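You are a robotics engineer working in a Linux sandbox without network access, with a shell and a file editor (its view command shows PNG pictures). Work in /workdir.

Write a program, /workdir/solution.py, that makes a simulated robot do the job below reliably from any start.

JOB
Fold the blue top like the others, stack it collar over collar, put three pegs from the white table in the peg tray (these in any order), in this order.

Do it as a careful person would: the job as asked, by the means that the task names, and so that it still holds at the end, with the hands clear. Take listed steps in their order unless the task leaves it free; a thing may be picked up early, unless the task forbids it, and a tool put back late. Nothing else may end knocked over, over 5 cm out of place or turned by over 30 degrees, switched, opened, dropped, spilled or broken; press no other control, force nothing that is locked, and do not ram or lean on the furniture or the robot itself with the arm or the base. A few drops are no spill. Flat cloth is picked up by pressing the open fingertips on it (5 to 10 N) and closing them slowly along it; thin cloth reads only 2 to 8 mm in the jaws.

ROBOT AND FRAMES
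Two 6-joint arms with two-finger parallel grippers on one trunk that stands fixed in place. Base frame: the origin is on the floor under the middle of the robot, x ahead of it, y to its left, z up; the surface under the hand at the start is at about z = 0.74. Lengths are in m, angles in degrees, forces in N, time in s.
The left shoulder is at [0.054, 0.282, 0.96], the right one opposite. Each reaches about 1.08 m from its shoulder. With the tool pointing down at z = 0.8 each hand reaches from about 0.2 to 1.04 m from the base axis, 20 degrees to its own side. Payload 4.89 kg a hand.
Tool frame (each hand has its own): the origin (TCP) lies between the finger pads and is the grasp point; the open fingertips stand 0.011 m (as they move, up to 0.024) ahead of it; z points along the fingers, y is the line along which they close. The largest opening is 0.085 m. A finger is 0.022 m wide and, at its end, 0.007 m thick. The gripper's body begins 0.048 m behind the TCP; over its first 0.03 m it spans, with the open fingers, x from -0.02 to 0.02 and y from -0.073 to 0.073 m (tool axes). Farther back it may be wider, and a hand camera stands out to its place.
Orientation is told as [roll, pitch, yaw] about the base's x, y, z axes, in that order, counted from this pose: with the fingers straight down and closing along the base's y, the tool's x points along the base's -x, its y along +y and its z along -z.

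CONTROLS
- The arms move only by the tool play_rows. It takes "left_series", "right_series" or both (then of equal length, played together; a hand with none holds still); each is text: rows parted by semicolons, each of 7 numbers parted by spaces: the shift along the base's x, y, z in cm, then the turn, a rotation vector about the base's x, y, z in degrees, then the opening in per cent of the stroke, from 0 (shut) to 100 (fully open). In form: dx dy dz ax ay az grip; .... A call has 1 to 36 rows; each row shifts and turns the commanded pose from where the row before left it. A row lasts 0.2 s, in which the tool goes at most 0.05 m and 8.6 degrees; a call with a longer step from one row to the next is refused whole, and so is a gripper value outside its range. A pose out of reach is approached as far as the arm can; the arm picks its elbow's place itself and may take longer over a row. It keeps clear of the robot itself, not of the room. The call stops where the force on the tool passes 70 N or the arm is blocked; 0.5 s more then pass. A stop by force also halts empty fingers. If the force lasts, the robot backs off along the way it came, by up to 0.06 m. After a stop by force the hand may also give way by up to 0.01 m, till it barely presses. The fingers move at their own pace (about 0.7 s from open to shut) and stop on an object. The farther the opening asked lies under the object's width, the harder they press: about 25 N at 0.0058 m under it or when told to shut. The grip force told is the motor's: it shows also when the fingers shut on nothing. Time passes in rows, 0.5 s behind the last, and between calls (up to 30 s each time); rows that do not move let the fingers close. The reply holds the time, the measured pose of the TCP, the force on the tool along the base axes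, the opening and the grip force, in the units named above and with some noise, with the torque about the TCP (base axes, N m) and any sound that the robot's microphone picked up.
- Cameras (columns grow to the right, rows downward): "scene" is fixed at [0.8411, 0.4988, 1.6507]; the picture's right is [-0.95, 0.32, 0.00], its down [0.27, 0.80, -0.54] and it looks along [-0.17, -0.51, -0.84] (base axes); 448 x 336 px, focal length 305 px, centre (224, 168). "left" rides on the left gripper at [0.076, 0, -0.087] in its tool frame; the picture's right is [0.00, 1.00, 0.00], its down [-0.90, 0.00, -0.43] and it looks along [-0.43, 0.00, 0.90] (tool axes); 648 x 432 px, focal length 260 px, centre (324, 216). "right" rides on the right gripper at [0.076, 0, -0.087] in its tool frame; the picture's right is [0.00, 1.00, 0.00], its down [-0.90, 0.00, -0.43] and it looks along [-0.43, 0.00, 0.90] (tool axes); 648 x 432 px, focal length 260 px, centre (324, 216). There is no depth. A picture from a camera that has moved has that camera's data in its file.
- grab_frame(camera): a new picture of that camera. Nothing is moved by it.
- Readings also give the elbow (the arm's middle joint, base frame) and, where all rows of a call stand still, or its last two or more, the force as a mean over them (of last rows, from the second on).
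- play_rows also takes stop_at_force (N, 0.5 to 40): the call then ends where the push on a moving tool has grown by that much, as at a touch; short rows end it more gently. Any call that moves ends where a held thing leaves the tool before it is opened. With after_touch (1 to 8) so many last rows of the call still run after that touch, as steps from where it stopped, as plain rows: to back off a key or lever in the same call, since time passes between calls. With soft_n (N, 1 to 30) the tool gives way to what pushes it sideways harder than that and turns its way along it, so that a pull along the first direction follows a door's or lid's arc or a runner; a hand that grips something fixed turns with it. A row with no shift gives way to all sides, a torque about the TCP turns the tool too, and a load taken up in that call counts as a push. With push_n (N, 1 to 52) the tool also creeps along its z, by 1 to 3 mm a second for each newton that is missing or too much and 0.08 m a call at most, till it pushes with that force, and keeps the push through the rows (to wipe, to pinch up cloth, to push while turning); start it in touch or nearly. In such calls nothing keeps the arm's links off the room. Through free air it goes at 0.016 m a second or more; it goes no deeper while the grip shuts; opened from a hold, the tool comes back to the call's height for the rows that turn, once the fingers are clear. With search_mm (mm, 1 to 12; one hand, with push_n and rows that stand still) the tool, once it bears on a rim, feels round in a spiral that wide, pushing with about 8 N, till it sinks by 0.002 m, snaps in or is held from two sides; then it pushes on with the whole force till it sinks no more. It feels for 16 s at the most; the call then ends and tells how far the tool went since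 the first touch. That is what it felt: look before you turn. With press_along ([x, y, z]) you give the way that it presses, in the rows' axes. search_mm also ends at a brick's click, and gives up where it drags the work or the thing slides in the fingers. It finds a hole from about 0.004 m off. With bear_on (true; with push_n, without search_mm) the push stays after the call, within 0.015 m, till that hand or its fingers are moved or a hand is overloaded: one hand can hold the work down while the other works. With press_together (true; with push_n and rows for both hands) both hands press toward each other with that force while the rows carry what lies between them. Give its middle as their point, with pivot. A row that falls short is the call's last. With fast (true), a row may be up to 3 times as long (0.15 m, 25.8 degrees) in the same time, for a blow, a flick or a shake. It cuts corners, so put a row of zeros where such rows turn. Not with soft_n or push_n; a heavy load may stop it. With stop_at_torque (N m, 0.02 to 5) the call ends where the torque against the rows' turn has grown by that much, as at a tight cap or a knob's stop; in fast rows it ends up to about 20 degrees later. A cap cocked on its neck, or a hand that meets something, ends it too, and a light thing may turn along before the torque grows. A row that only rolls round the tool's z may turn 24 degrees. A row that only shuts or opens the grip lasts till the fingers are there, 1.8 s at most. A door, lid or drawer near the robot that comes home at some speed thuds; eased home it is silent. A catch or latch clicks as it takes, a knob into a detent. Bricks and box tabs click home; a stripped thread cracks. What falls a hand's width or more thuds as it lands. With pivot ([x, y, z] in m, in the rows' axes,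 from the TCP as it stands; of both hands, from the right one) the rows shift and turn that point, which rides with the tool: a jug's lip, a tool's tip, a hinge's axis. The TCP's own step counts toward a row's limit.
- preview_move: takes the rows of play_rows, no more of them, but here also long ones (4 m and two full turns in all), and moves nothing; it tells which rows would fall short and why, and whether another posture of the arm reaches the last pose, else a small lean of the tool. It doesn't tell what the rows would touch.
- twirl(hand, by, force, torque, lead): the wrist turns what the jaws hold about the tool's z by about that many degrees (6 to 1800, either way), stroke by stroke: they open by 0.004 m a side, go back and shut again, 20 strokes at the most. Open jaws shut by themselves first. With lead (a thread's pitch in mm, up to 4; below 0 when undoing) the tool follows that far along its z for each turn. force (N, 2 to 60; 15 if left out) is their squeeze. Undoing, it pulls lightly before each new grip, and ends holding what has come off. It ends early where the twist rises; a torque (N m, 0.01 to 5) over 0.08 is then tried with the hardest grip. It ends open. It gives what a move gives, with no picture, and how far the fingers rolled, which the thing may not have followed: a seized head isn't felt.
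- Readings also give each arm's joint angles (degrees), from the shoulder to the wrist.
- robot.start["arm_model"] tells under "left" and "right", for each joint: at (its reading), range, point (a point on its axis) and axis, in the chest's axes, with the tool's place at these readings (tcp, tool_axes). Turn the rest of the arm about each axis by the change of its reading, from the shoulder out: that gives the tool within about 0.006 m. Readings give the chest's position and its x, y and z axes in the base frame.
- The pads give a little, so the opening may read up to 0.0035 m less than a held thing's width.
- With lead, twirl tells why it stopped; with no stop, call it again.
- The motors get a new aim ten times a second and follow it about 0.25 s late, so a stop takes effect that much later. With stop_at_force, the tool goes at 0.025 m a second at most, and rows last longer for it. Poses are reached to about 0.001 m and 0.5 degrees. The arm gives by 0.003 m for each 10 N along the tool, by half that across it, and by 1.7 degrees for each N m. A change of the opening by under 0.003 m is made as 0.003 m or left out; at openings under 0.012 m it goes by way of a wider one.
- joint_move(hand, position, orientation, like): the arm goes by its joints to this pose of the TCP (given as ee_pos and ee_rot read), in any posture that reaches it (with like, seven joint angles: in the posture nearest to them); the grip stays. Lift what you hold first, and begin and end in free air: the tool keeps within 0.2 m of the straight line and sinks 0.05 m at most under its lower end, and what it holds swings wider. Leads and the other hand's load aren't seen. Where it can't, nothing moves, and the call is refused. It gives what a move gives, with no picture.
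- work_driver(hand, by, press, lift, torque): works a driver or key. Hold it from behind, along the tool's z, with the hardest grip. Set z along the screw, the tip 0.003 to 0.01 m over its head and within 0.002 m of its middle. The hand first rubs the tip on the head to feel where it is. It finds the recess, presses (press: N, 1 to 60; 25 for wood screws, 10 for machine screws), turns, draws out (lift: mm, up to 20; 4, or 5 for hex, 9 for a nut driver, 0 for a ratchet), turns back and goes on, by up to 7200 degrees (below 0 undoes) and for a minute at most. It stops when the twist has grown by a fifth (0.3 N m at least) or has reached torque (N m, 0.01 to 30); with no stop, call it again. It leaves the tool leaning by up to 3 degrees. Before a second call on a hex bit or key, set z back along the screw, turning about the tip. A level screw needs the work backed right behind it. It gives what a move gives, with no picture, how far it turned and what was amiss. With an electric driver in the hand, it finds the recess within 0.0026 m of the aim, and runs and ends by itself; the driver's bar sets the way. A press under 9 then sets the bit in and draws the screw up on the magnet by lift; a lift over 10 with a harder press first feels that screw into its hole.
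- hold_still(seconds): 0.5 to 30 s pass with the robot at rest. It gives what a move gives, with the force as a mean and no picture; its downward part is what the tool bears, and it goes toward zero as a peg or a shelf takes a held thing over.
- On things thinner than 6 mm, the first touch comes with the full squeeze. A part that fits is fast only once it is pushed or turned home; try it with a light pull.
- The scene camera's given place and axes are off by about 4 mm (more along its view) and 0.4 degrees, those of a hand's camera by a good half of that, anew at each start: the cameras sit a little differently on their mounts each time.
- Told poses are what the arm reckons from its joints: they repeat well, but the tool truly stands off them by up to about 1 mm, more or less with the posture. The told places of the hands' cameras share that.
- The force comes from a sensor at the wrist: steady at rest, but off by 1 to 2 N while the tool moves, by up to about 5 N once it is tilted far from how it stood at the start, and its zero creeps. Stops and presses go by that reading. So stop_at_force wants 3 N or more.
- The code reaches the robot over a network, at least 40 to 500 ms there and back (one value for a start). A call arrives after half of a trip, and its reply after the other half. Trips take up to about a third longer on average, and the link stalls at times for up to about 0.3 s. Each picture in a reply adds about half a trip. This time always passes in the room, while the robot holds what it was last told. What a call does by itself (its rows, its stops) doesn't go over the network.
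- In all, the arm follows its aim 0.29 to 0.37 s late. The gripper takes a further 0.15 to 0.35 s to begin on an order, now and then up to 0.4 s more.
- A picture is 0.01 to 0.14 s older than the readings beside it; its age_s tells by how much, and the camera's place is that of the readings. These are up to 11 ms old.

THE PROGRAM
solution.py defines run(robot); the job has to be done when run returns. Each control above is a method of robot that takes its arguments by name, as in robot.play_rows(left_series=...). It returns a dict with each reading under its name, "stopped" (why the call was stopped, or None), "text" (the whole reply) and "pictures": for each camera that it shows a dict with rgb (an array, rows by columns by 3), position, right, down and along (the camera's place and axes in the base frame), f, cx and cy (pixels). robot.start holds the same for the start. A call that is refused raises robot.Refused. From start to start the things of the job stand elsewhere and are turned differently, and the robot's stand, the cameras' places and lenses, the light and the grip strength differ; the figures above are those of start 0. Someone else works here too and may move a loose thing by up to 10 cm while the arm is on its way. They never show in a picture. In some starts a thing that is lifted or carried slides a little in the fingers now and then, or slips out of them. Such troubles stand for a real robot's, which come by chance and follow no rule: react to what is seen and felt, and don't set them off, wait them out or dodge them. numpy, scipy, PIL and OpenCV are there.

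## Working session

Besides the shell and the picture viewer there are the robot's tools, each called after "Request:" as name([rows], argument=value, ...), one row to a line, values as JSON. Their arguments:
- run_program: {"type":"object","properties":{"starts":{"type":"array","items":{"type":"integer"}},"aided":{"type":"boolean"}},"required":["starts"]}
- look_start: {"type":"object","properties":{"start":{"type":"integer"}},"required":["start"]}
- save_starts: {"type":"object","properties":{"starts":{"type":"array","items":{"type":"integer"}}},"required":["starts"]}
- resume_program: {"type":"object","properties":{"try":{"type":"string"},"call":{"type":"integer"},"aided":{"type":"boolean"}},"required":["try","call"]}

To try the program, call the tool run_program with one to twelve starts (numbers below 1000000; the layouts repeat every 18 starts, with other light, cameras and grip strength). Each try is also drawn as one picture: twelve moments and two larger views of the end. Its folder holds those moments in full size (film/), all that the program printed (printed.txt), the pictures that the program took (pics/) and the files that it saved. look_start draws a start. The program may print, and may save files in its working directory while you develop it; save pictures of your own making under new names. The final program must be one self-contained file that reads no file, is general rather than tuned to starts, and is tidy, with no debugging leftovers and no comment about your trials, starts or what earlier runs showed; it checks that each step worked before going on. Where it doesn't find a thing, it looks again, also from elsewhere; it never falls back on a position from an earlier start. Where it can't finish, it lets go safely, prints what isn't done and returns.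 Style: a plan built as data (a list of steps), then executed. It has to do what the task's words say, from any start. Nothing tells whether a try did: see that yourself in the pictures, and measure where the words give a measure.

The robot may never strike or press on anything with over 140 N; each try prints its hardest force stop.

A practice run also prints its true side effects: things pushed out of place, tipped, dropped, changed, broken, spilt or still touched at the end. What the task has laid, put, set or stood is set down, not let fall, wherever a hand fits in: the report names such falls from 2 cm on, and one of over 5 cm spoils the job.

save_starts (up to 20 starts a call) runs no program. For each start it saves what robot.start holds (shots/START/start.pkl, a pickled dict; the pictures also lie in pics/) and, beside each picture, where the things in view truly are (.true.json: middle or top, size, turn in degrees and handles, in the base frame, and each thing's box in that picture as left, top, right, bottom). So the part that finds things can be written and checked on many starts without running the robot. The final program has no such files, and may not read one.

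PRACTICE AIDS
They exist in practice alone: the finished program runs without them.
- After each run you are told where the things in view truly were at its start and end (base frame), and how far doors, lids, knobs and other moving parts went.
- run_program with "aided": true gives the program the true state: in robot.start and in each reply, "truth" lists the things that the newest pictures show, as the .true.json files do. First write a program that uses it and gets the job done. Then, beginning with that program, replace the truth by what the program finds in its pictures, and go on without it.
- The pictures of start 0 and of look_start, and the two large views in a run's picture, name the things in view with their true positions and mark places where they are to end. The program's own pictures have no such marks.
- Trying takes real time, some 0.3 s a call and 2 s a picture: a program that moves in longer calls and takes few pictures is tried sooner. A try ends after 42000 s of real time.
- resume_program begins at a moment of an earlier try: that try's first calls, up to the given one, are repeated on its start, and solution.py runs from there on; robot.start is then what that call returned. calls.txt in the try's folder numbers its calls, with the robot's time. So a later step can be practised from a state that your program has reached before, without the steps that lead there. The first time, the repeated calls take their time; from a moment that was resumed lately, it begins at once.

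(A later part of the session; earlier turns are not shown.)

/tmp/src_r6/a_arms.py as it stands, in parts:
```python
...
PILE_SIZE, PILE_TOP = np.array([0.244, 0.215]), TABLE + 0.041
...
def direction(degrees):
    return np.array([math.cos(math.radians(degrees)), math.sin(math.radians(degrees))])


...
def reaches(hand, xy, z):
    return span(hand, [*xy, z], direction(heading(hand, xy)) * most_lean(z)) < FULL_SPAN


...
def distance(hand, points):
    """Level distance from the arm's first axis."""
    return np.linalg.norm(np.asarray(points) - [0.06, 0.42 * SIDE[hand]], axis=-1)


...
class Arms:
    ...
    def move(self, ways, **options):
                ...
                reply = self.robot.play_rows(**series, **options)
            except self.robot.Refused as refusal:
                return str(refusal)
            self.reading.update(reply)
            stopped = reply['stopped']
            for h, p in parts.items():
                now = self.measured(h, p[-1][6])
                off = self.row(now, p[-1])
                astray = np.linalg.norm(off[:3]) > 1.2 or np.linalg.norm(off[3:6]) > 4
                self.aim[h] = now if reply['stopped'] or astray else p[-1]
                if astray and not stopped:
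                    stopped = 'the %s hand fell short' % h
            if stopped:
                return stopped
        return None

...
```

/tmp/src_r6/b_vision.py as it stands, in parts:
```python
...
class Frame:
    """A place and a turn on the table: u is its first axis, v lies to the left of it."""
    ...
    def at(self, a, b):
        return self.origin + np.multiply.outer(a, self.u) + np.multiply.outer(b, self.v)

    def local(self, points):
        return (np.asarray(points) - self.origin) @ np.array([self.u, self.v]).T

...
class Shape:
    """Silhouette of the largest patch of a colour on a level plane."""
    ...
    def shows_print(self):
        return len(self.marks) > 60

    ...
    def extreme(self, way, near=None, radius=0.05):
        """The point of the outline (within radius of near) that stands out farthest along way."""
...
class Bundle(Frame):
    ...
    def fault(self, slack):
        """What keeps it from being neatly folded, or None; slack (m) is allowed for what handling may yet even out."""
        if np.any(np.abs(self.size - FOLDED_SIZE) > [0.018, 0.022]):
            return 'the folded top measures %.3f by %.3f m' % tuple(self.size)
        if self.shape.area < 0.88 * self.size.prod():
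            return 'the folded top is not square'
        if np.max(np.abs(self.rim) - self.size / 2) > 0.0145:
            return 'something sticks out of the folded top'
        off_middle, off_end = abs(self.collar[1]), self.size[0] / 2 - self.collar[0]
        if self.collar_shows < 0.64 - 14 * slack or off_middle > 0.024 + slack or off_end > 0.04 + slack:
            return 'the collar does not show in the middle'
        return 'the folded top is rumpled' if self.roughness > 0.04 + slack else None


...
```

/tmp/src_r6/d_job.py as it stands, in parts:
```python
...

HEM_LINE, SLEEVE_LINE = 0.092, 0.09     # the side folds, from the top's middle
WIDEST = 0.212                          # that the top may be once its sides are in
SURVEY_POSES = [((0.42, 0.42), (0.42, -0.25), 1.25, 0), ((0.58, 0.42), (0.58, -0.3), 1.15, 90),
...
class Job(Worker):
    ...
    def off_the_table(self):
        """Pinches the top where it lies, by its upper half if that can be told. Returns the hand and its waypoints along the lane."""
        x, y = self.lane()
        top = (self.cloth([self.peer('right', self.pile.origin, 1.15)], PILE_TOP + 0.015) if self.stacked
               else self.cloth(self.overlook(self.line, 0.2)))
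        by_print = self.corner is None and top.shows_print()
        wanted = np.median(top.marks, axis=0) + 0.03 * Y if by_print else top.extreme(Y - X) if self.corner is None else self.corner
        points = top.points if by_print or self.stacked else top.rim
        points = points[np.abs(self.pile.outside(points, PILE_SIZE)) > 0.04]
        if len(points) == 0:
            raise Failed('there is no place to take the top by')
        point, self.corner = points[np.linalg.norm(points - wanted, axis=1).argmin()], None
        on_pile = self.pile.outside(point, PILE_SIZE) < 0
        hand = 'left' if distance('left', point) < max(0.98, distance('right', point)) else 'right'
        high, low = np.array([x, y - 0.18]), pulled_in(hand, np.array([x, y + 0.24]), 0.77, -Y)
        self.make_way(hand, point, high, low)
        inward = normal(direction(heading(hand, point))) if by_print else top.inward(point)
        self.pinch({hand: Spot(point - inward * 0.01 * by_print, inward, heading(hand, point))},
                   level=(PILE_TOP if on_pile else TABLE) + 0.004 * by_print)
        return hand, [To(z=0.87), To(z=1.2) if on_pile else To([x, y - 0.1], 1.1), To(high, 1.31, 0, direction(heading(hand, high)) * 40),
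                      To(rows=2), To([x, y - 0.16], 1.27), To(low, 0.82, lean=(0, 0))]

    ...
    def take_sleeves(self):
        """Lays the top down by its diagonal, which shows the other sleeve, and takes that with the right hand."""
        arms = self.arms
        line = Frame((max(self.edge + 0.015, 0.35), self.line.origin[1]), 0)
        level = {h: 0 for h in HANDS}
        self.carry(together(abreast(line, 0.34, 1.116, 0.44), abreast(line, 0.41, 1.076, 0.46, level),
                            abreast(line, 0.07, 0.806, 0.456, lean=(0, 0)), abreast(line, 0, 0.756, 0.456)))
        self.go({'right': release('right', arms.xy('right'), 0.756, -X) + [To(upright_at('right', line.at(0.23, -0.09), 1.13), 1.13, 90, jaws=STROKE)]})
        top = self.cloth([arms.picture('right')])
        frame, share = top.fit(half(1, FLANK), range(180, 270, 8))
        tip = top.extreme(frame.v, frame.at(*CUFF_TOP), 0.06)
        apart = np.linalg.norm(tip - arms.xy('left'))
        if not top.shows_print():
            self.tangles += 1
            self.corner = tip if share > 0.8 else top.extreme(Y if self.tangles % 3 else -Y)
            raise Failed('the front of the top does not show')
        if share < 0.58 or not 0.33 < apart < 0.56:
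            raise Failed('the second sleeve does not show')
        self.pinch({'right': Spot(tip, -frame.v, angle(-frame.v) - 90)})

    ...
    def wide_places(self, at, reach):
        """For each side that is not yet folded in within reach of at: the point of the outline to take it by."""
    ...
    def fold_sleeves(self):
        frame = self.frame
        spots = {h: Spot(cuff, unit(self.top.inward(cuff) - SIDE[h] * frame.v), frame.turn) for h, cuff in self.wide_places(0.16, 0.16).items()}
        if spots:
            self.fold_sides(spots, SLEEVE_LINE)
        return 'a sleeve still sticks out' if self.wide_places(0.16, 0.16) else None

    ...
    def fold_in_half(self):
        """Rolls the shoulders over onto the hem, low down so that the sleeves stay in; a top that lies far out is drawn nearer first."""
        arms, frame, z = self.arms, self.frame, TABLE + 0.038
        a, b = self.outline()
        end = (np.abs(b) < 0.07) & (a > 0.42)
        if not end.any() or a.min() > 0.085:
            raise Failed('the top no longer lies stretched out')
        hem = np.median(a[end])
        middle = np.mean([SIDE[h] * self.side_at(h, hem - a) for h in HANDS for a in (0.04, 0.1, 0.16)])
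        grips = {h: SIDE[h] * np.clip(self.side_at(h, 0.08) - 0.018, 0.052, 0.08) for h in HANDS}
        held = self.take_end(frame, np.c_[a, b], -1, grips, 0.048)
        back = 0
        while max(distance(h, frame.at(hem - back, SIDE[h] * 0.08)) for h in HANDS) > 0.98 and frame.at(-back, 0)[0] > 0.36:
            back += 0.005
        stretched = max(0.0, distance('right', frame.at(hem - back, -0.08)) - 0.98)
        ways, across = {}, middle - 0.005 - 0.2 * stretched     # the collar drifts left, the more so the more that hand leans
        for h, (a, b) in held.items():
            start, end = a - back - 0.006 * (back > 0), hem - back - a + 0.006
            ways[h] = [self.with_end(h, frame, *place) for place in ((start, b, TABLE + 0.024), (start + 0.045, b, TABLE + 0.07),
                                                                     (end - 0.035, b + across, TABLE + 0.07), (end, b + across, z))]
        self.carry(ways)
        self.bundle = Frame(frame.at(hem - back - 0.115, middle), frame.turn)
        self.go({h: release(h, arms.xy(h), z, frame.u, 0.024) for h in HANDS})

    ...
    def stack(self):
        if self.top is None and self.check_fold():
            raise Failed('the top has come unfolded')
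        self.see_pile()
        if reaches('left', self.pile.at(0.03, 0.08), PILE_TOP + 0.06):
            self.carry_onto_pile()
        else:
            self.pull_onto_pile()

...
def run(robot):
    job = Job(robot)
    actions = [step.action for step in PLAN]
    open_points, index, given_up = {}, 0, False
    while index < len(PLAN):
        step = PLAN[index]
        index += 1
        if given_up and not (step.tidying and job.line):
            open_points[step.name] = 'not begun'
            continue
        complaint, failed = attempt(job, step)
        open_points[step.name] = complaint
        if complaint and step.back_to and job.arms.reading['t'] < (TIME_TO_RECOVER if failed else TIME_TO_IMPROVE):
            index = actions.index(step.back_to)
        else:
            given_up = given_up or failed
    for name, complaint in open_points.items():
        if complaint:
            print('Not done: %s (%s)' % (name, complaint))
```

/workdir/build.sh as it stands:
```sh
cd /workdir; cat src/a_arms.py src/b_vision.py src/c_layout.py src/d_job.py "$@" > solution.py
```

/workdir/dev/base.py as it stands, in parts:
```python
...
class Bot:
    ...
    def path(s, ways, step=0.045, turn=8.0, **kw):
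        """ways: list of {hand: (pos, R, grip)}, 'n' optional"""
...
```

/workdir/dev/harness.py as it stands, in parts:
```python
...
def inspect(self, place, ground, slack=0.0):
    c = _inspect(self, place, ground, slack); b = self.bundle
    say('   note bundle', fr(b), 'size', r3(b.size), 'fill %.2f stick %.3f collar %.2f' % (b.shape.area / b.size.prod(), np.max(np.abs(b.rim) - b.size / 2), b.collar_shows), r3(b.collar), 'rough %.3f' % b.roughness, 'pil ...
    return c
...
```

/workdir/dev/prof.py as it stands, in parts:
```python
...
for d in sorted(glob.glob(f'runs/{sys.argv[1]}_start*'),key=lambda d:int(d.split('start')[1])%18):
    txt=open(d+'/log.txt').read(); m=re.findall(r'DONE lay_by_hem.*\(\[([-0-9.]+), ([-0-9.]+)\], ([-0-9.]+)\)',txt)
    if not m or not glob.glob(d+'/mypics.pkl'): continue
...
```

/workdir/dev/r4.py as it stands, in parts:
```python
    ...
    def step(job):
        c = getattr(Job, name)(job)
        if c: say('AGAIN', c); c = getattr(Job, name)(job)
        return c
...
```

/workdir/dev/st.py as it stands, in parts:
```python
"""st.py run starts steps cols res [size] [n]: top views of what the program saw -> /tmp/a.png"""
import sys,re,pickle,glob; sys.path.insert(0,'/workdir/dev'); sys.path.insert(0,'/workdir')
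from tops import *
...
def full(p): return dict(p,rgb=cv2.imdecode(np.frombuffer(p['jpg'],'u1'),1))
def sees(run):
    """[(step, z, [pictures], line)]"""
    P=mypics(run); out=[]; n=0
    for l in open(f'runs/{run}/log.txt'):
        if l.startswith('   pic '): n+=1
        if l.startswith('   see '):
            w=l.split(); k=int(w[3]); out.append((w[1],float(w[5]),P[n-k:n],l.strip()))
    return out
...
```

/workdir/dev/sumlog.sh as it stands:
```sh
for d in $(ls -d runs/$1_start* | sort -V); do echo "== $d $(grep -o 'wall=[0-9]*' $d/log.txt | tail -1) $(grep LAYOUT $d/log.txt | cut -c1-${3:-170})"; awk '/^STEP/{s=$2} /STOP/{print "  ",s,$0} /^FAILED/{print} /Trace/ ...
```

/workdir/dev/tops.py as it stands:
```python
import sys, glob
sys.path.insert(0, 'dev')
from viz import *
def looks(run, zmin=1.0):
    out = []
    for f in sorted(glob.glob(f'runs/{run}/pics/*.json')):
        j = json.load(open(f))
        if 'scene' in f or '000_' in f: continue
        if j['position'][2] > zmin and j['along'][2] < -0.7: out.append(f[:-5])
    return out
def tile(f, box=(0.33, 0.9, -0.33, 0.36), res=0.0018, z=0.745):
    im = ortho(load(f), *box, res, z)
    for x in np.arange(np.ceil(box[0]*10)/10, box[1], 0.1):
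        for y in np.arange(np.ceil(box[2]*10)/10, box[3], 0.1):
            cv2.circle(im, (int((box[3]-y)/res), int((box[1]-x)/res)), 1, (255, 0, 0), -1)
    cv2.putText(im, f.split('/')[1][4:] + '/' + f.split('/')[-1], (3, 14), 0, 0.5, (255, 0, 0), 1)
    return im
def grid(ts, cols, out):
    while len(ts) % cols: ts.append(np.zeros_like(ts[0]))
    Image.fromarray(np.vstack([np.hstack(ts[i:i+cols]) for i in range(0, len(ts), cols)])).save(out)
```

View /tmp/a.png

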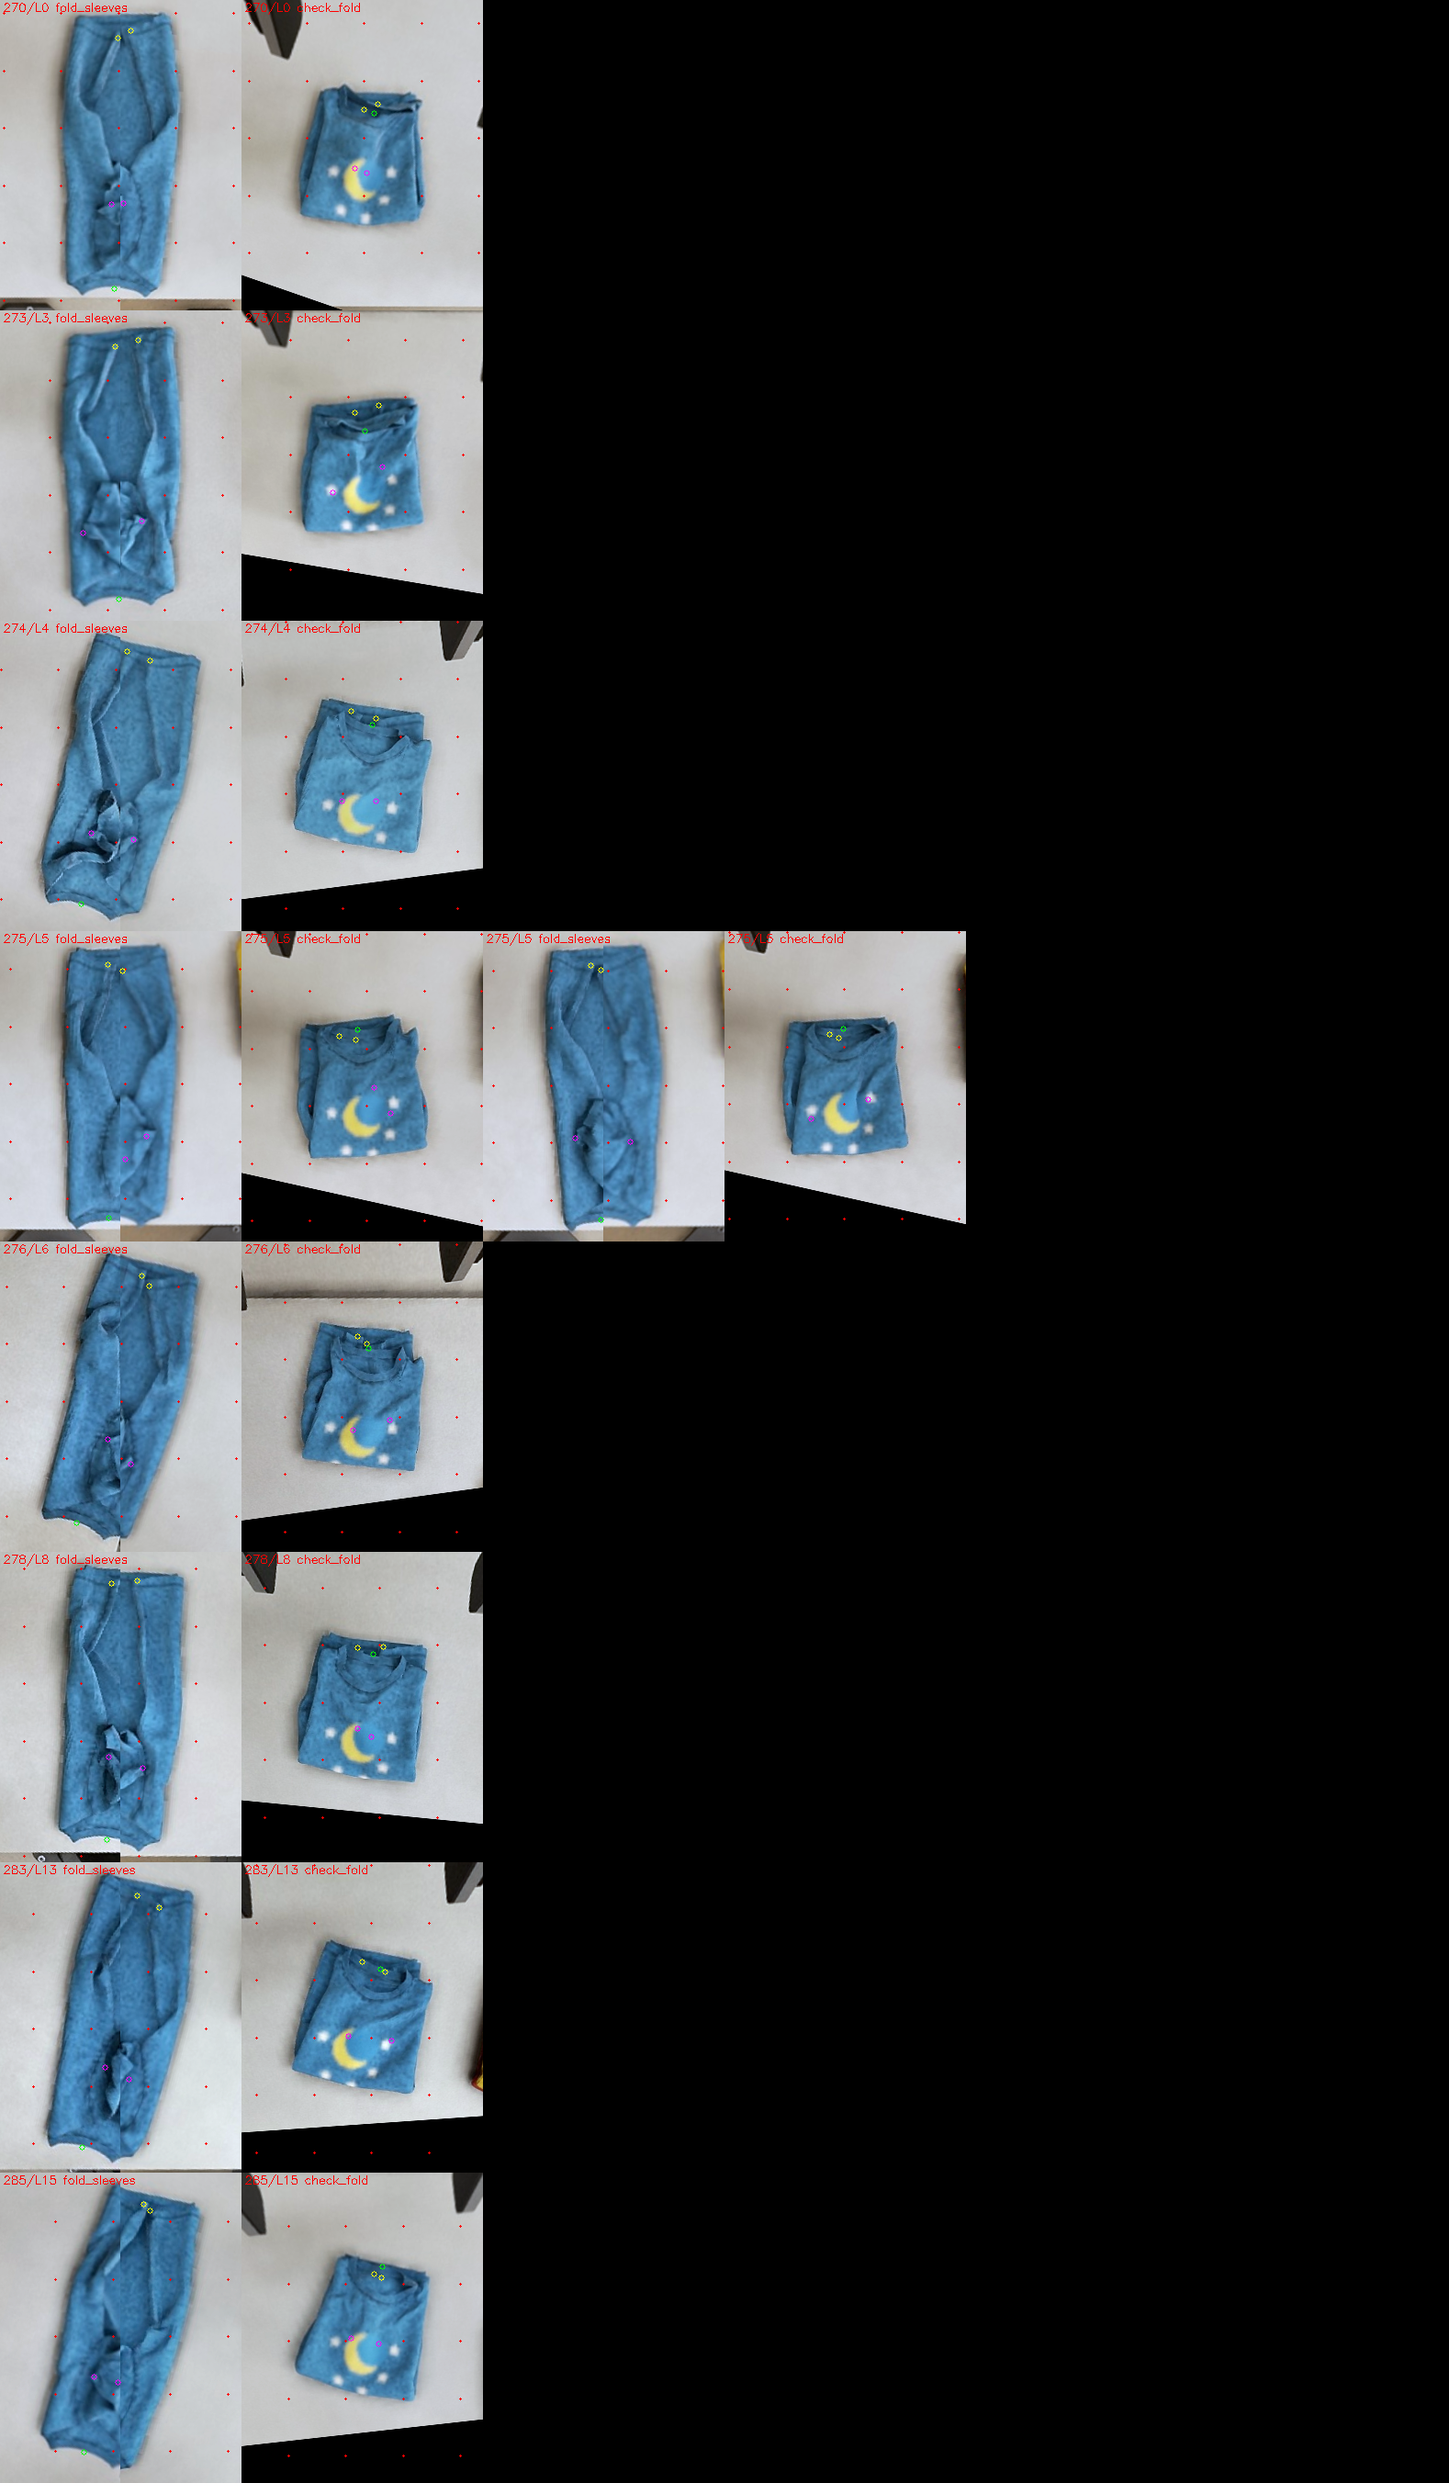

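```bash
cd /workdir; python3 /tmp/hf.py 018 | cut -c1-220; echo; python3 /tmp/hf.py 019 | cut -c1-220
```

```text
252 L0  l( 40  63|  0 -11) r( 57 -72|  0  11) > l(324  75|  6 -12) r(308 -84|  0  11) neck [19  6] [345   3] hem [459   1] [353   9] box [251.   0.] 4
254 L2  l( 54  54|  0 -12) r( 47 -46|  0  12) > l(428  76|  0 -12) r(435 -49| 12  29) neck [22 11] [469  34] hem [460  23] [462  24] box [371.   7.] 3
257 L5  l( 45  44|  0 -12) r( 52 -67|  0  12) > l(324  61|  0 -12) r(318 -73|  1  13) neck [19  1] [361  20] hem [454   9] [339   7] box [254.  -2.] 3
258 L6  l( 56  67|  0 -12) r( 55 -64|  0  12) > l(423  94|  0 -12) r(424 -61|  9  25) neck [23  6] [462  42] hem [462   8] [481  15] box [382.  10.] 4
259 L7  l( 49  61|  0 -12) r( 55 -54|  0  12) > l(451  79|  0 -12) r(445 -61|  3  15) neck [26  4] [478  18] hem [469   7] [483   2] box [382.   7.] -3
261 L9  l( 46  61|  0 -11) r( 59 -65|  0  11) > l(446  78|  0 -11) r(434 -73|  0  11) neck [18  9] [478   5] hem [463   6] [479   3] box [382.   2.] -1
262 L10 l( 59  62|  0 -11) > l(413  78|  0 -11) r(419 -75|  1  14) neck [20 -2] [454   7] hem [459  13] [461  18] box [366.   8.] 1
263 L11 l( 41  65|  0 -12) r( 45 -51|  0  12) > l(319  80|  2 -11) r(316 -61|  4  13) neck [13  4] [357  -1] hem [448   4] [339 -24] box [250. -10.] -6
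265 L13 l( 55  52|  0 -12) r( 50 -50|  0  12) > l(421  71|  0 -12) r(426 -54|  5  18) neck [22  5] [450  13] hem [464  12] [466   3] box [370.   6.] -1
266 L14 l( 85  55|  0 -11) r( 94 -69|  0  11) > l(284  63|  0 -11) r(274 -84|  0  11) neck [43  4] [259  -2] hem [453  -3] [359 -33] box [262. -12.] -0
268 L16 l( 49  57|  0 -11) r( 54 -58|  0  11) > l(441  69|  0 -11) r(437 -70|  0  11) neck [23  4] [483  11] hem [466   1] [490  -3] box [391.   6.] 0

270 L0  l( 42  57|  0 -12) r( 43 -60|  0  12) > l(327  65|  5 -12) r(326 -77|  1  12) neck [12 -4] [335 -14] hem [455  -2] [346  -8] box [259.   4.] 2
273 L3  l( 47  65|  0 -11) r( 58 -60|  0  11) > l(442  75|  0 -11) r(431 -75|  0  11) neck [16  9] [438  -5] hem [461  -9] [477  -9] box [379.   5.] 2
274 L4  l( 53  72|  0 -12) r( 61 -64|  0  12) > l(428  76|  0 -12) r(420 -84|  4  17) neck [20 12] [462   9] hem [463  21] [476  28] box [374.   3.] 5
275 L5  l( 42  55|  0 -11) r( 60 -66|  0  11) > l(348  60|  0 -11) r(329 -83|  0  11) neck [19  8] [385   6] hem [455  10] [370  24] box [284.  -1.] 8
275 L5  l( 42  45|  0 -11) r( 54 -67|  0  11) > l(345  58|  0 -11) r(333 -78|  0  12) neck [17  0] [383  -5] hem [456  16] [369  10] box [283.  -6.] 4
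276 L6  l( 56  50|  0 -12) r( 57 -63|  0  12) > l(436  49|  0 -12) r(436 -88|  4  17) neck [23 10] [471   7] hem [461   9] [482  22] box [388.  -6.] 10
278 L8  l( 51  65|  0 -12) r( 52 -63|  0  12) > l(442  75|  0 -12) r(440 -77|  0  12) neck [18  4] [476   0] hem [467  13] [487   5] box [381.  11.] -2
283 L13 l( 47  49|  0 -12) r( 59 -71|  0  12) > l(427  54|  0 -12) r(415 -90|  0  12) neck [16  4] [459 -18] hem [459  -2] [462  -6] box [371. -10.] 2
302 L14 l( 39  72|  0 -12) r( 35 -72|  0  12) > l(257  87|  0 -12) r(261 -81|  5  14) neck [-4 -4] [289  -2] hem [445  21] [261  48] box [178.  25.] -1
302 L14 l( 37  61|  0 -12) r( 32 -60|  0  12) > l(256  69|  0 -12) r(262 -76|  6  14) neck [ 1 -2] [284  -9] hem [444   1] [270 -10] box [179.   2.] -7
320 L14 l( 35  68|  0 -11) r( 44 -71|  0  11) > l(274  69|  0 -11) r(266 -94|  2  13) neck [ 2 10] [280  16] hem [446 -17] [285 -22] box [200.   3.] -1
320 L14 l( 44  71|  0 -12) r( 33 -72|  0  12) > l(261  76|  0 -12) r(271 -91|  5  13) neck [-2 -4] [269  -7] hem [443   0] [287 -14] box [199.  13.] -6
284 L14 l( 37  58|  0 -11) r( 38 -65|  0  11) > l(262  68|  0 -11) r(263 -79|  4  14) neck [  3 -12] [290 -20] hem [442  12] [273   1] box [188.   1.] -5
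285 L15 l( 53  62|  0 -12) r( 48 -62|  0  12) > l(419  64|  0 -12) r(424 -85|  3  16) neck [20  5] [467   7] hem [461  11] [449  11] box [359.   7.] 2
```

```bash
cd /workdir; cat > /tmp/hf2.py <<'EOF'
import sys,re,glob,ast; sys.path.insert(0,'/workdir/dev'); sys.path.insert(0,'/workdir')
from st import *
rows=[]
for d in sorted(glob.glob('runs/01[789]_start*')):
    L=open(d+'/log.txt').read().splitlines(); SE=sees(d[5:])
    for i,l in enumerate(L):
        if l.startswith('DONE fold_in_half'):
          try:
            m=re.search(r'\(\[([-0-9.]+), ([-0-9.]+)\], ([-0-9.]+)\)',l).groups(); F=S.Frame(np.array(m[:2],float),float(m[2]))
            P=[{h:ast.literal_eval(v) for h,v in re.findall(r'\| (.) (\[.*?\])',x)} for x in L[i-3:i]]
            if len(P[0])<2: continue
            b0=np.mean([F.local(P[0][h][:2])[1] for h in 'lr']); b1=np.mean([F.local(P[1][h][:2])[1] for h in 'lr'])
            k=sum(x.startswith('   see') for x in L[:i])-1
            t,z,p,_=SE[k]; s=S.Shape([full(q) for q in p],S.blue,z); a,b=F.local(s.rim).T
            hem=np.median(a[(np.abs(b)<.07)&(a>.42)])
            sd=lambda at:(b[np.abs(a-at)<.01].max(),b[np.abs(a-at)<.01].min())
            lo=np.mean([sd(hem-x) for x in (.04,.1,.16)]); up=np.mean([sd(x) for x in (.07,.11,.15)])
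            wl=np.max([np.subtract(*sd(x)) for x in np.arange(.08,.44,.02)])
            nb=[x for x in L[i:] if 'note bundle' in x][0]
            size=ast.literal_eval(re.search(r'size (\[.*?\])',nb).group(1)); col=ast.literal_eval(re.search(r'collar [-0-9.]+ (\[.*?\])',nb).group(1))
            lean=P[1]['r'][4:6]; dr=S.distance('right',np.array(P[1]['r'][:2]))
            back=hem-F.local(P[1]['r'][:2])[0]-F.local(P[0]['r'][:2])[0]
            rows.append((b1-b0,up,lo,dr,col[1],size[1],wl,back,size[0]/2-col[0],size[0]))
            print(d[5:],'L%-2d'%(int(d.split('start')[1])%18),'across %3.0f up %3.0f lo %3.0f dr %4.0f collar %3.0f width %3.0f widest %3.0f back %3.0f offend %3.0f len %3.0f'%tuple(np.array(rows[-1])*1000))
          except Exception as e: print(d,e)
np.save('/tmp/hf2.npy',rows)
EOF
python3 /tmp/hf2.py
```

```text
018_start252 L0  across  -0 up  -4 lo  -1 dr  917 collar -11 width 212 widest 208 back 118 offend  32 len 240
018_start254 L2  across   9 up   2 lo   5 dr 1036 collar  19 width 194 widest 190 back   3 offend  21 len 229
018_start257 L5  across   6 up -14 lo   1 dr  941 collar  10 width 202 widest 191 back 119 offend  11 len 227
018_start258 L6  across  15 up   0 lo   8 dr 1019 collar  22 width 202 widest 203 back   4 offend  42 len 236
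018_start259 L7  across   6 up   3 lo   4 dr  968 collar  16 width 207 widest 200 back  -6 offend  28 len 239
018_start261 L9  across   4 up  -2 lo   3 dr  898 collar   1 width 210 widest 206 back  -6 offend  21 len 230
018_start263 L11 across   3 up   5 lo   1 dr  953 collar  22 width 209 widest 205 back 124 offend   2 len 228
018_start265 L13 across   8 up  -1 lo   3 dr  986 collar  16 width 193 widest 193 back  14 offend  30 len 237
018_start266 L14 across  -3 up  -4 lo  -3 dr  897 collar -32 width 205 widest 204 back 112 offend  18 len 229
018_start268 L16 across   0 up  -1 lo  -0 dr  902 collar  -8 width 200 widest 194 back  -5 offend  32 len 235
019_start270 L0  across  -5 up  -3 lo  -0 dr  936 collar  -2 width 210 widest 200 back 119 offend  -6 len 229
019_start273 L3  across  -3 up   3 lo   2 dr  852 collar  -8 width 205 widest 204 back  -7 offend   6 len 223
019_start274 L4  across  -7 up   2 lo   4 dr  980 collar  -8 width 218 widest 210 back   4 offend  41 len 240
019_start275 L5  across  -6 up  -6 lo  -0 dr  930 collar -11 width 213 widest 194 back 100 offend  16 len 233
019_start275 L5  across   1 up  -9 lo   6 dr  936 collar  -2 width 203 widest 200 back 103 offend  16 len 231
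019_start276 L6  across -13 up  -8 lo   0 dr  984 collar  -8 width 200 widest 199 back  -2 offend  37 len 238
019_start278 L8  across  -2 up   0 lo   4 dr  881 collar  -5 width 207 widest 203 back  -6 offend  33 len 236
019_start283 L13 across  -7 up -12 lo   1 dr  951 collar  -8 width 210 widest 205 back  13 offend  25 len 232
019_start284 L14 across  -2 up  -4 lo   3 dr  949 collar -17 width 212 widest 206 back 178 offend   5 len 228
019_start285 L15 across -10 up  -1 lo  -0 dr  978 collar -14 width 203 widest 206 back  14 offend   4 len 225
019_start302 L14 across   3 up   4 lo   8 dr  949 collar -17 width 219 widest 216 back 179 offend   1 len 226
019_start302 L14 across  -4 up  -1 lo   1 dr  955 collar   7 width 204 widest 204 back 184 offend  14 len 229
019_start320 L14 across -11 up  -4 lo  -6 dr  938 collar  10 width 220 widest 214 back 170 offend  12 len 225
019_start320 L14 across  -7 up   1 lo  -3 dr  948 collar -11 width 223 widest 220 back 170 offend   9 len 223
```

```bash
cd /workdir; ls -d runs/017_start* | sed 's/.*start//' | awk '{printf "%s(L%d) ",$1,$1%18}'; echo; for s in $(ls -d runs/017_start*); do echo "== $s"; sed -n '/STEP stack/,$p' $s/log.txt | grep -E "note|^DONE (stack|square)|^FAILED" | cut -c1-200 | head -5; done
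```

```text
235(L1) 43(L7) 47(L11) 48(L12) 51(L15) 52(L16) 53(L17) 54(L0) 59(L5) 60(L6) 64(L10) 68(L14) 
== runs/017_start235
== runs/017_start43
== runs/017_start47
== runs/017_start48
== runs/017_start51
== runs/017_start52
== runs/017_start53
== runs/017_start54
== runs/017_start59
== runs/017_start60
== runs/017_start64
== runs/017_start68
```

```bash
cd /workdir; grep -h "^STEP" runs/017_start59/log.txt | tr '\n' ' '; python3 dev/st.py 017 47,53,59,54,68,52 check,stack,pull,square,inspect 4 0.0013 0.36,0.36 4; sed -n '/def pull_onto_pile/,/def stack_edges/p' /tmp/src_r5/d_job.py | head -16; ls /tmp | grep src_
```

```text
STEP survey STEP park_pegs STEP make_room STEP take_corner STEP take_opposite_corner STEP take_sleeves STEP lay_by_sleeves STEP lay_by_hem STEP fold_hems STEP fold_sleeves STEP fold_in_half STEP carry_onto_pile     def pull_onto_pile(self):
        """Draws the folded top onto the pile by its side, with the right hand alone."""
        arms, bundle, pile, z = self.arms, self.bundle, self.pile, PILE_TOP + 0.022
        edge = bundle.at(0, np.min(bundle.rim[np.abs(bundle.rim[:, 0]) < 0.015, 1], initial=0.0))
        self.make_way('right', edge, pile.at(0, -0.15))
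        line, _ = flat_grip('right', edge + bundle.v * 0.042, TABLE + 0.005, bundle.v, np.zeros(2))
        held = self.pinch({'right': Spot(edge - bundle.u * 0.025 * (line @ bundle.u), bundle.v, bundle.turn)}, 0.05)['right']
        a, b = bundle.local(held) + [0, -0.012]
        yaw = arms.yaw('right') + pile.turn - bundle.turn
        self.carry({'right': [To(held - bundle.v * 0.02, K['low']), To(pile.at(a, 0.13), K['low'], yaw, (0, 0)), To(pile.at(a, 0.03), K['drag_z']),
                              To(pile.at(a, b + 0.02), PILE_TOP + 0.055, step=0.03), To(pile.at(a, b), z, rows=2)]})
        self.stacked = True
        self.go({'right': release('right', arms.xy('right'), z, -pile.v, 0.035)})

    def stack_edges(self):
src_r1
src_r2
src_r3
src_r4
src_r5
src_r6
```

View /tmp/a.png

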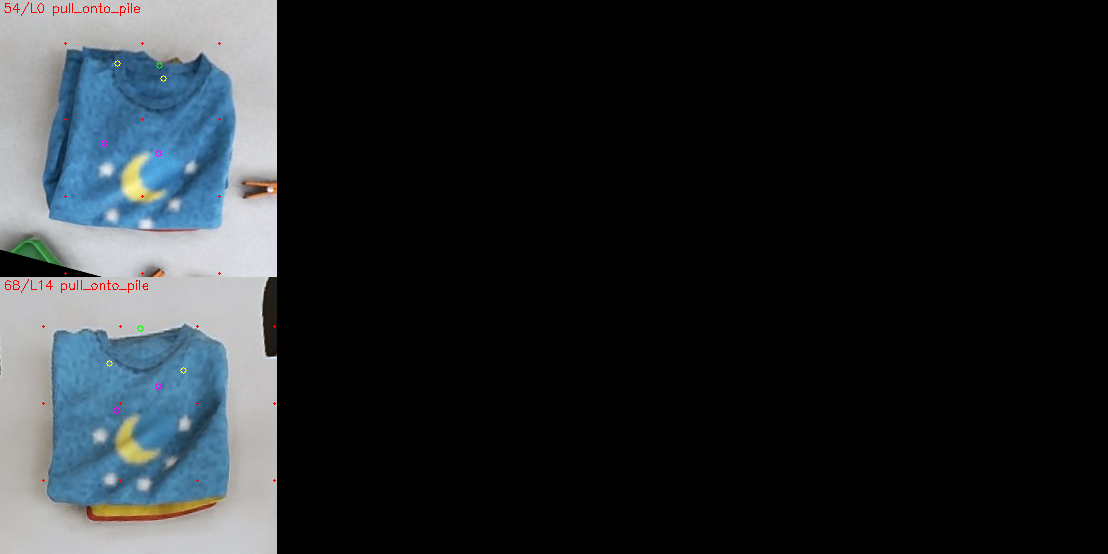

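```bash
cd /workdir; python3 dev/st.py 017 47,53,59,52,235,48 carry_onto 6 0.0013 0.36,0.36 3; cp /tmp/a.png /tmp/a1.png; for s in 47 53 59; do sed -n '/STEP carry_onto/,$p' runs/017_start$s/log.txt | grep "mv" | sed 's/F\[[^]]*\]//g; s/wall=[0-9]*//' | cut -c1-170 | head -7; echo; done
```

```text
   mv t=260.7  | r [0.862, -0.298, 1.08, -1.0, 0.0, 0.0]  w0.0853 | l [0.7, 0.3, 1.08, -45.0, 0.0, 0.0]  w0.0853 
   mv t=264.2  | l [0.898, 0.194, 0.95, -94.0, 0.0, 0.0]  w0.0853 | r [0.87, -0.12, 0.95, 86.0, 0.0, 0.0]  w0.0853 
   mv t=268.9  | l [0.91, 0.107, 0.758, -84.0, 2.0, -19.0]  w0.0061 | r [0.89, -0.03, 0.758, 86.0, 1.0, 23.0]  w0.0071 
   mv t=271.3  | l [0.772, 0.132, 0.978, -84.0, -1.0, -12.0]  w0.0048 | r [0.762, -0.032, 0.978, 86.0, 1.0, 12.0]  w0.0071 
   mv t=275.9  | l [0.933, -0.216, 0.807, -80.0, 39.0, -34.0]  w0.0048 | r [0.934, -0.38, 0.807, 90.0, -0.0, 12.0]  w0.0071 
   mv t=278.7  | l [0.952, -0.204, 0.877, -80.0, 45.0, -36.0]  w0.0349 | r [0.974, -0.38, 0.877, 90.0, 5.0, 11.0]  w0.0353 
   mv t=282.3  | r [0.862, -0.298, 1.08, -1.0, 0.0, 0.0]  w0.0853 | l [0.7, 0.3, 1.08, -45.0, 0.0, 0.0]  w0.0853 

   mv t=232.2  | r [0.842, -0.207, 1.08, 6.0, 0.0, 0.0]  w0.0850 | l [0.7, 0.3, 1.08, -45.0, 0.0, 0.0]  w0.0850 
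   mv t=235.2  | l [0.909, 0.263, 0.95, -100.0, 0.0, 0.0]  w0.0850 | r [0.837, -0.05, 0.95, 80.0, 0.0, 0.0]  w0.0850 
   mv t=240.6  | l [0.917, 0.183, 0.758, -90.0, -0.0, -19.0]  w0.0068 | r [0.89, 0.047, 0.759, 80.0, 5.0, 29.0]  w0.0068 
   mv t=243.2  | l [0.778, 0.224, 0.989, -90.0, -2.0, -12.0]  w0.0065 | r [0.749, 0.063, 0.989, 80.0, 2.0, 12.0]  w0.0068 
   mv t=247.8  | l [0.996, -0.123, 0.835, -90.0, 44.0, -31.0]  w0.0065 | r [0.969, -0.285, 0.835, 80.0, 3.0, 12.0]  w0.0068 
   mv t=251.1  | l [1.013, -0.12, 0.905, -90.0, 59.0, -37.0]  w0.0353 | r [1.028, -0.294, 0.877, 80.0, 17.0, 12.0]  w0.0349 
   mv t=254.5  | r [0.842, -0.207, 1.08, 6.0, 0.0, 0.0]  w0.0853 | l [0.7, 0.3, 1.08, -45.0, 0.0, 0.0]  w0.0853 

   mv t=239.8  | r [0.843, -0.217, 1.08, 5.0, 0.0, 0.0]  w0.0851 | l [0.7, 0.3, 1.08, -45.0, 0.0, 0.0]  w0.0851 
   mv t=243.2  | l [0.902, 0.302, 0.95, -87.0, 0.0, 0.0]  w0.0851 | r [0.831, -0.026, 0.95, 93.0, 0.0, 0.0]  w0.0851 
   mv t=248.7  | l [0.892, 0.223, 0.756, -87.0, 1.0, -12.0]  w0.0068 | r [0.905, 0.089, 0.76, 73.0, 10.0, 34.0]  w0.0048 
   mv t=251.5  | l [0.746, 0.226, 0.996, -87.0, 1.0, -12.0]  w0.0068 | r [0.754, 0.062, 0.996, 73.0, -1.0, 12.0]  w0.0040 
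   mv t=256.1  | l [0.988, -0.126, 0.832, -90.0, 41.0, -29.0]  w0.0068 | r [0.989, -0.29, 0.832, 70.0, 8.0, 12.0]  w0.0044 
   mv t=259.3  | l [1.009, -0.118, 0.902, -90.0, 51.0, -33.0]  w0.0348 | r [1.051, -0.29, 0.877, 70.0, 23.0, 12.0]  w0.0352 
   mv t=262.7  | r [0.843, -0.217, 1.08, 5.0, 0.0, 0.0]  w0.0851 | l [0.7, 0.3, 1.08, -45.0, 0.0, 0.0]  w0.0847 
```

View /tmp/a1.png

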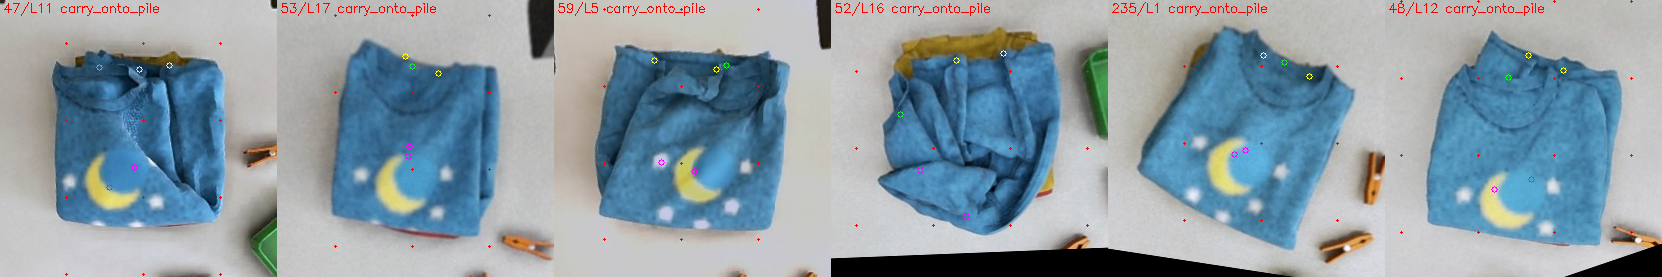

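```bash
cd /workdir; grep "see take_sleeves\|see take_corner n 2" runs/019_start277/log.txt | cut -c1-75; python3 - <<'EOF'
import re
def sub(path, old, new):
    s=open(path).read(); assert s.count(old)==1,(path,old,s.count(old)); open(path,'w').write(s.replace(old,new))
A,B,D='src/a_arms.py','src/b_vision.py','src/d_job.py'
sub(A,"""                astray = np.linalg.norm(off[:3]) > 1.2 or np.linalg.norm(off[3:6]) > 4
                self.aim[h] = now if reply['stopped'] or astray else p[-1]
                if astray and not stopped:
""","""                astray = max(np.linalg.norm(off[:3]) / 1.2, np.linalg.norm(off[3:6]) / 4)     # under 1 when it follows well
                self.aim[h] = now if reply['stopped'] or astray > 1 else p[-1]
                if astray > 1.5 and not stopped:
""")
sub(B,"[0.018, 0.022]","[0.018, 0.017 + 0.3 * slack]")
sub(B,"self.roughness > 0.04 + slack","self.roughness > 0.035 + 1.4 * slack")
sub(D,"HEM_LINE, SLEEVE_LINE = 0.092, 0.09     # the side","HEM_LINE, SLEEVE_LINE = 0.089, 0.088    # the side")
sub(D,"WIDEST = 0.212 ","WIDEST = 0.21  ")
sub(D,"middle - 0.005 - 0.2 * stretched     # the collar drifts left, the more so the more that hand leans","middle - 0.003 - 0.12 * stretched    # the collar drifts left, the more so the more that hand leans")
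sub(D,"reaches('left', self.pile.at(0.03, 0.08), PILE_TOP + 0.06)","reaches('left', self.pile.at(0.06, 0.07), PILE_TOP + 0.026)")
sub(D,"for h, cuff in self.wide_places(0.16, 0.16).items()}","for h, cuff in self.wide_places(0.14, 0.18).items()}")
sub(D,"if self.wide_places(0.16, 0.16) else None","if self.wide_places(0.14, 0.18) else None")
sub(D,"""        by_print = self.corner is None and top.shows_print()
        wanted = np.median(top.marks, axis=0) + 0.03 * Y if by_print else top.extreme(Y - X) if self.corner is None else self.corner
""","""        by_print, wanted = self.corner is None and len(top.marks) > 30, self.corner
        if by_print:
            wanted = np.median(top.marks, axis=0) + 0.03 * Y
        elif wanted is None:
            wanted = top.extreme(direction(30 - 120 * self.tangles))    # from another side each time
            self.tangles += 1
""")
sub(D,"""            self.tangles += 1
            self.corner = tip if share > 0.8 else top.extreme(Y if self.tangles % 3 else -Y)
""","""            self.corner = tip if share > 0.8 else None
""")
sub(D,"""            index = actions.index(step.back_to)
""","""            print('Beginning the top anew: %s.' % complaint)
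            index = actions.index(step.back_to)
""")
EOF
sh build.sh dev/harness.py dev/fake.py dev/mk.py; cat dev/m2.py | head -40
```

```text
   see take_sleeves n 1 z 0.745 area 0.074 marks 0 whole False {'centre': [
   see take_corner n 2 z 0.745 area 0.078 marks 0 whole True {'centre': [0.
   see take_sleeves n 1 z 0.745 area 0.082 marks 0 whole False {'centre': [
   see take_corner n 2 z 0.745 area 0.084 marks 0 whole True {'centre': [0.
   see take_sleeves n 1 z 0.745 area 0.072 marks 0 whole False {'centre': [
   see take_corner n 2 z 0.745 area 0.077 marks 154 whole True {'centre': [
   see take_sleeves n 1 z 0.745 area 0.110 marks 0 whole False {'centre': [
   see take_corner n 2 z 0.745 area 0.117 marks 0 whole True {'centre': [0.
   see take_sleeves n 1 z 0.745 area 0.040 marks 176 whole False {'centre':
   see take_corner n 2 z 0.745 area 0.049 marks 248 whole True {'centre': [
   see take_corner n 2 z 0.745 area 0.119 marks 300 whole True {'centre': [
"""Offline driver: table things drawn from the truth, pegs and boxes follow the hands."""
import sys, os, importlib; sys.path.insert(0,'/workdir/dev'); sys.path.insert(0,'/workdir')
from mock import *; from truth import truth; import solution as S
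TAB=[(.60,.69),(.35,.74),(.2,1.09),(.25,.94),(.3,1.14),(.55,.84),(.2,1.09),(.2,1.09),(.3,.99),(.35,1.04),(.25,1.09),(.6,.79),(.35,1.04),(.35,1.14),(.65,.84),(.3,1.19),(.4,.9),(.55,.84)]
class M2(Mock):
    def __init__(s,i):
        super().__init__(i,None); T=truth(i); F=lambda t,d=0:S.Frame(t['centre'][:2],t['yaw']+d)
        s.e,s.end=TAB[i]; s.pegs=[F(t,90) for t in T['peg']]; s.pegs=[p for k,p in enumerate(s.pegs) if all(np.linalg.norm(p.origin-q.origin)>0.01 for q in s.pegs[:k])]
        s.tray=F(T['peg tray'][0] if 'peg tray' in T else T['pot'][0] if 0 else dict(centre={6:(.37,-.28),7:(.35,-.34),8:(.4,-.42),11:(.74,-.53)}[i],yaw=20)); s.basket=F(T['wash basket'][0]) if 'wash basket' in T else S.Frame(S.BASKETS[i],8); s.pile=F(T['folded pyjama top'][0],90) if 'folded pyjama top' in T else S.Frame(S.PILES[i],0); s.held={}; s.start.pop('truth'); s.s.pop('truth',None)
    def play_rows(s,**kw):
        hs=[h for h in base.SIDE if h+'_series' in kw]; P={h:s.P[h] for h in hs}
        for h in hs:
            p,R=P[h]
            for r in np.array([[float(x) for x in r.split()] for r in kw[h+'_series'].split(';')]):
                q=p+r[:3]/100; R=Rot.from_rotvec(r[3:6],degrees=True).as_matrix()@R; tip=q+0.024*R[:,2]; w=r[6]*0.00085; yaw=S.angle(R[:,1]); p=q
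                if h in s.held:
                    f,loc,d,ww=s.held[h]; f.__init__(S.Frame(tip[:2],yaw).at(*loc),yaw+d)
                    if w>ww: del s.held[h]
                elif w<0.012 and tip[2]<0.79:
                    for f,size,ww in [(g,(0,0),0.019) for g in s.pegs]+[(s.tray,S.TRAY_SIZE,0.004),(s.basket,S.BASKET_SIZE,0.005)]:
                        if w<ww and abs(f.outside(tip[:2],size))<0.015 and (ww>0.01 or tip[2]>0.755): s.held[h]=(f,S.Frame(tip[:2],yaw).local(f.origin),f.turn-yaw,ww); break
                if h=='left' and (tip[1]>s.end+0.11-0.07): print('   WALL',tip.round(3))
        r=super().play_rows(**kw)
        for h in hs:
            if h in s.held: s.s[h+'_grip_width']=s.held[h][3]
            elif s.s[h+'_grip_width']<=0.003 and 'fake_shape' in dir(S): s.s[h+'_grip_width']=0.0
        return dict(s.s)
    def grab_frame(s,camera):
        pic=dict(s.start['pictures'][camera]); p,R=s.P[camera]; pic.update(position=p+R@[0.076,0,-0.087],right=R[:,1],down=R@[-0.903,0,-0.43],along=R@[-0.43,0,0.903])
        im=np.full((432,648,3),120,'u1'); box=lambda f,size:f.at(*S.rectangle(size).T)
        L=[(box(S.Frame([s.e+.36,s.end-.75],0),S.TABLE_SIZE),.74,(200,200,200)),(box(s.basket,S.BASKET_SIZE),.795,(235,235,235)),(box(s.basket,S.BASKET_SIZE-.014),.795,(180,180,180)),(box(s.basket,(.2,.16)),.78,(70,140,200)),
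           (box(s.pile,S.PILE_SIZE-.016),.775,(200,180,50)),(box(S.Frame(s.pile.at(.07,0),s.pile.turn),(.006,.08)),.781,(140,126,35)),(box(s.tray,S.TRAY_SIZE),.778,(50,130,65))]+[(box(g,(.076,.02)),.751,(210,120,50)) for g in s.pegs]
        for poly,z,col in L:
            u,v,d=base.project(pic,np.c_[poly,np.full(len(poly),z)])
            if d.min()>0.02: cv2.fillPoly(im,[np.int32(np.c_[u,v]*8-4)],col,cv2.LINE_AA,3)
            elif z==.74:
                X=S.GRID[::3,::3][S.cells_of(poly)[::3,::3]]; u,v,d=base.project(pic,np.c_[X,np.full(len(X),z)]); k=(d>0.05)&(abs(u)<3000)&(abs(v)<3000); cv2.fillPoly(im,[cv2.convexHull(np.int32(np.c_[u,v][k]*8-4))],col,cv2.LINE_AA,3)
        pic['rgb']=im; return dict(s.s,pictures={camera:pic})
os.makedirs('/tmp/mk',exist_ok=True)
for i in map(int,sys.argv[1:]):
```

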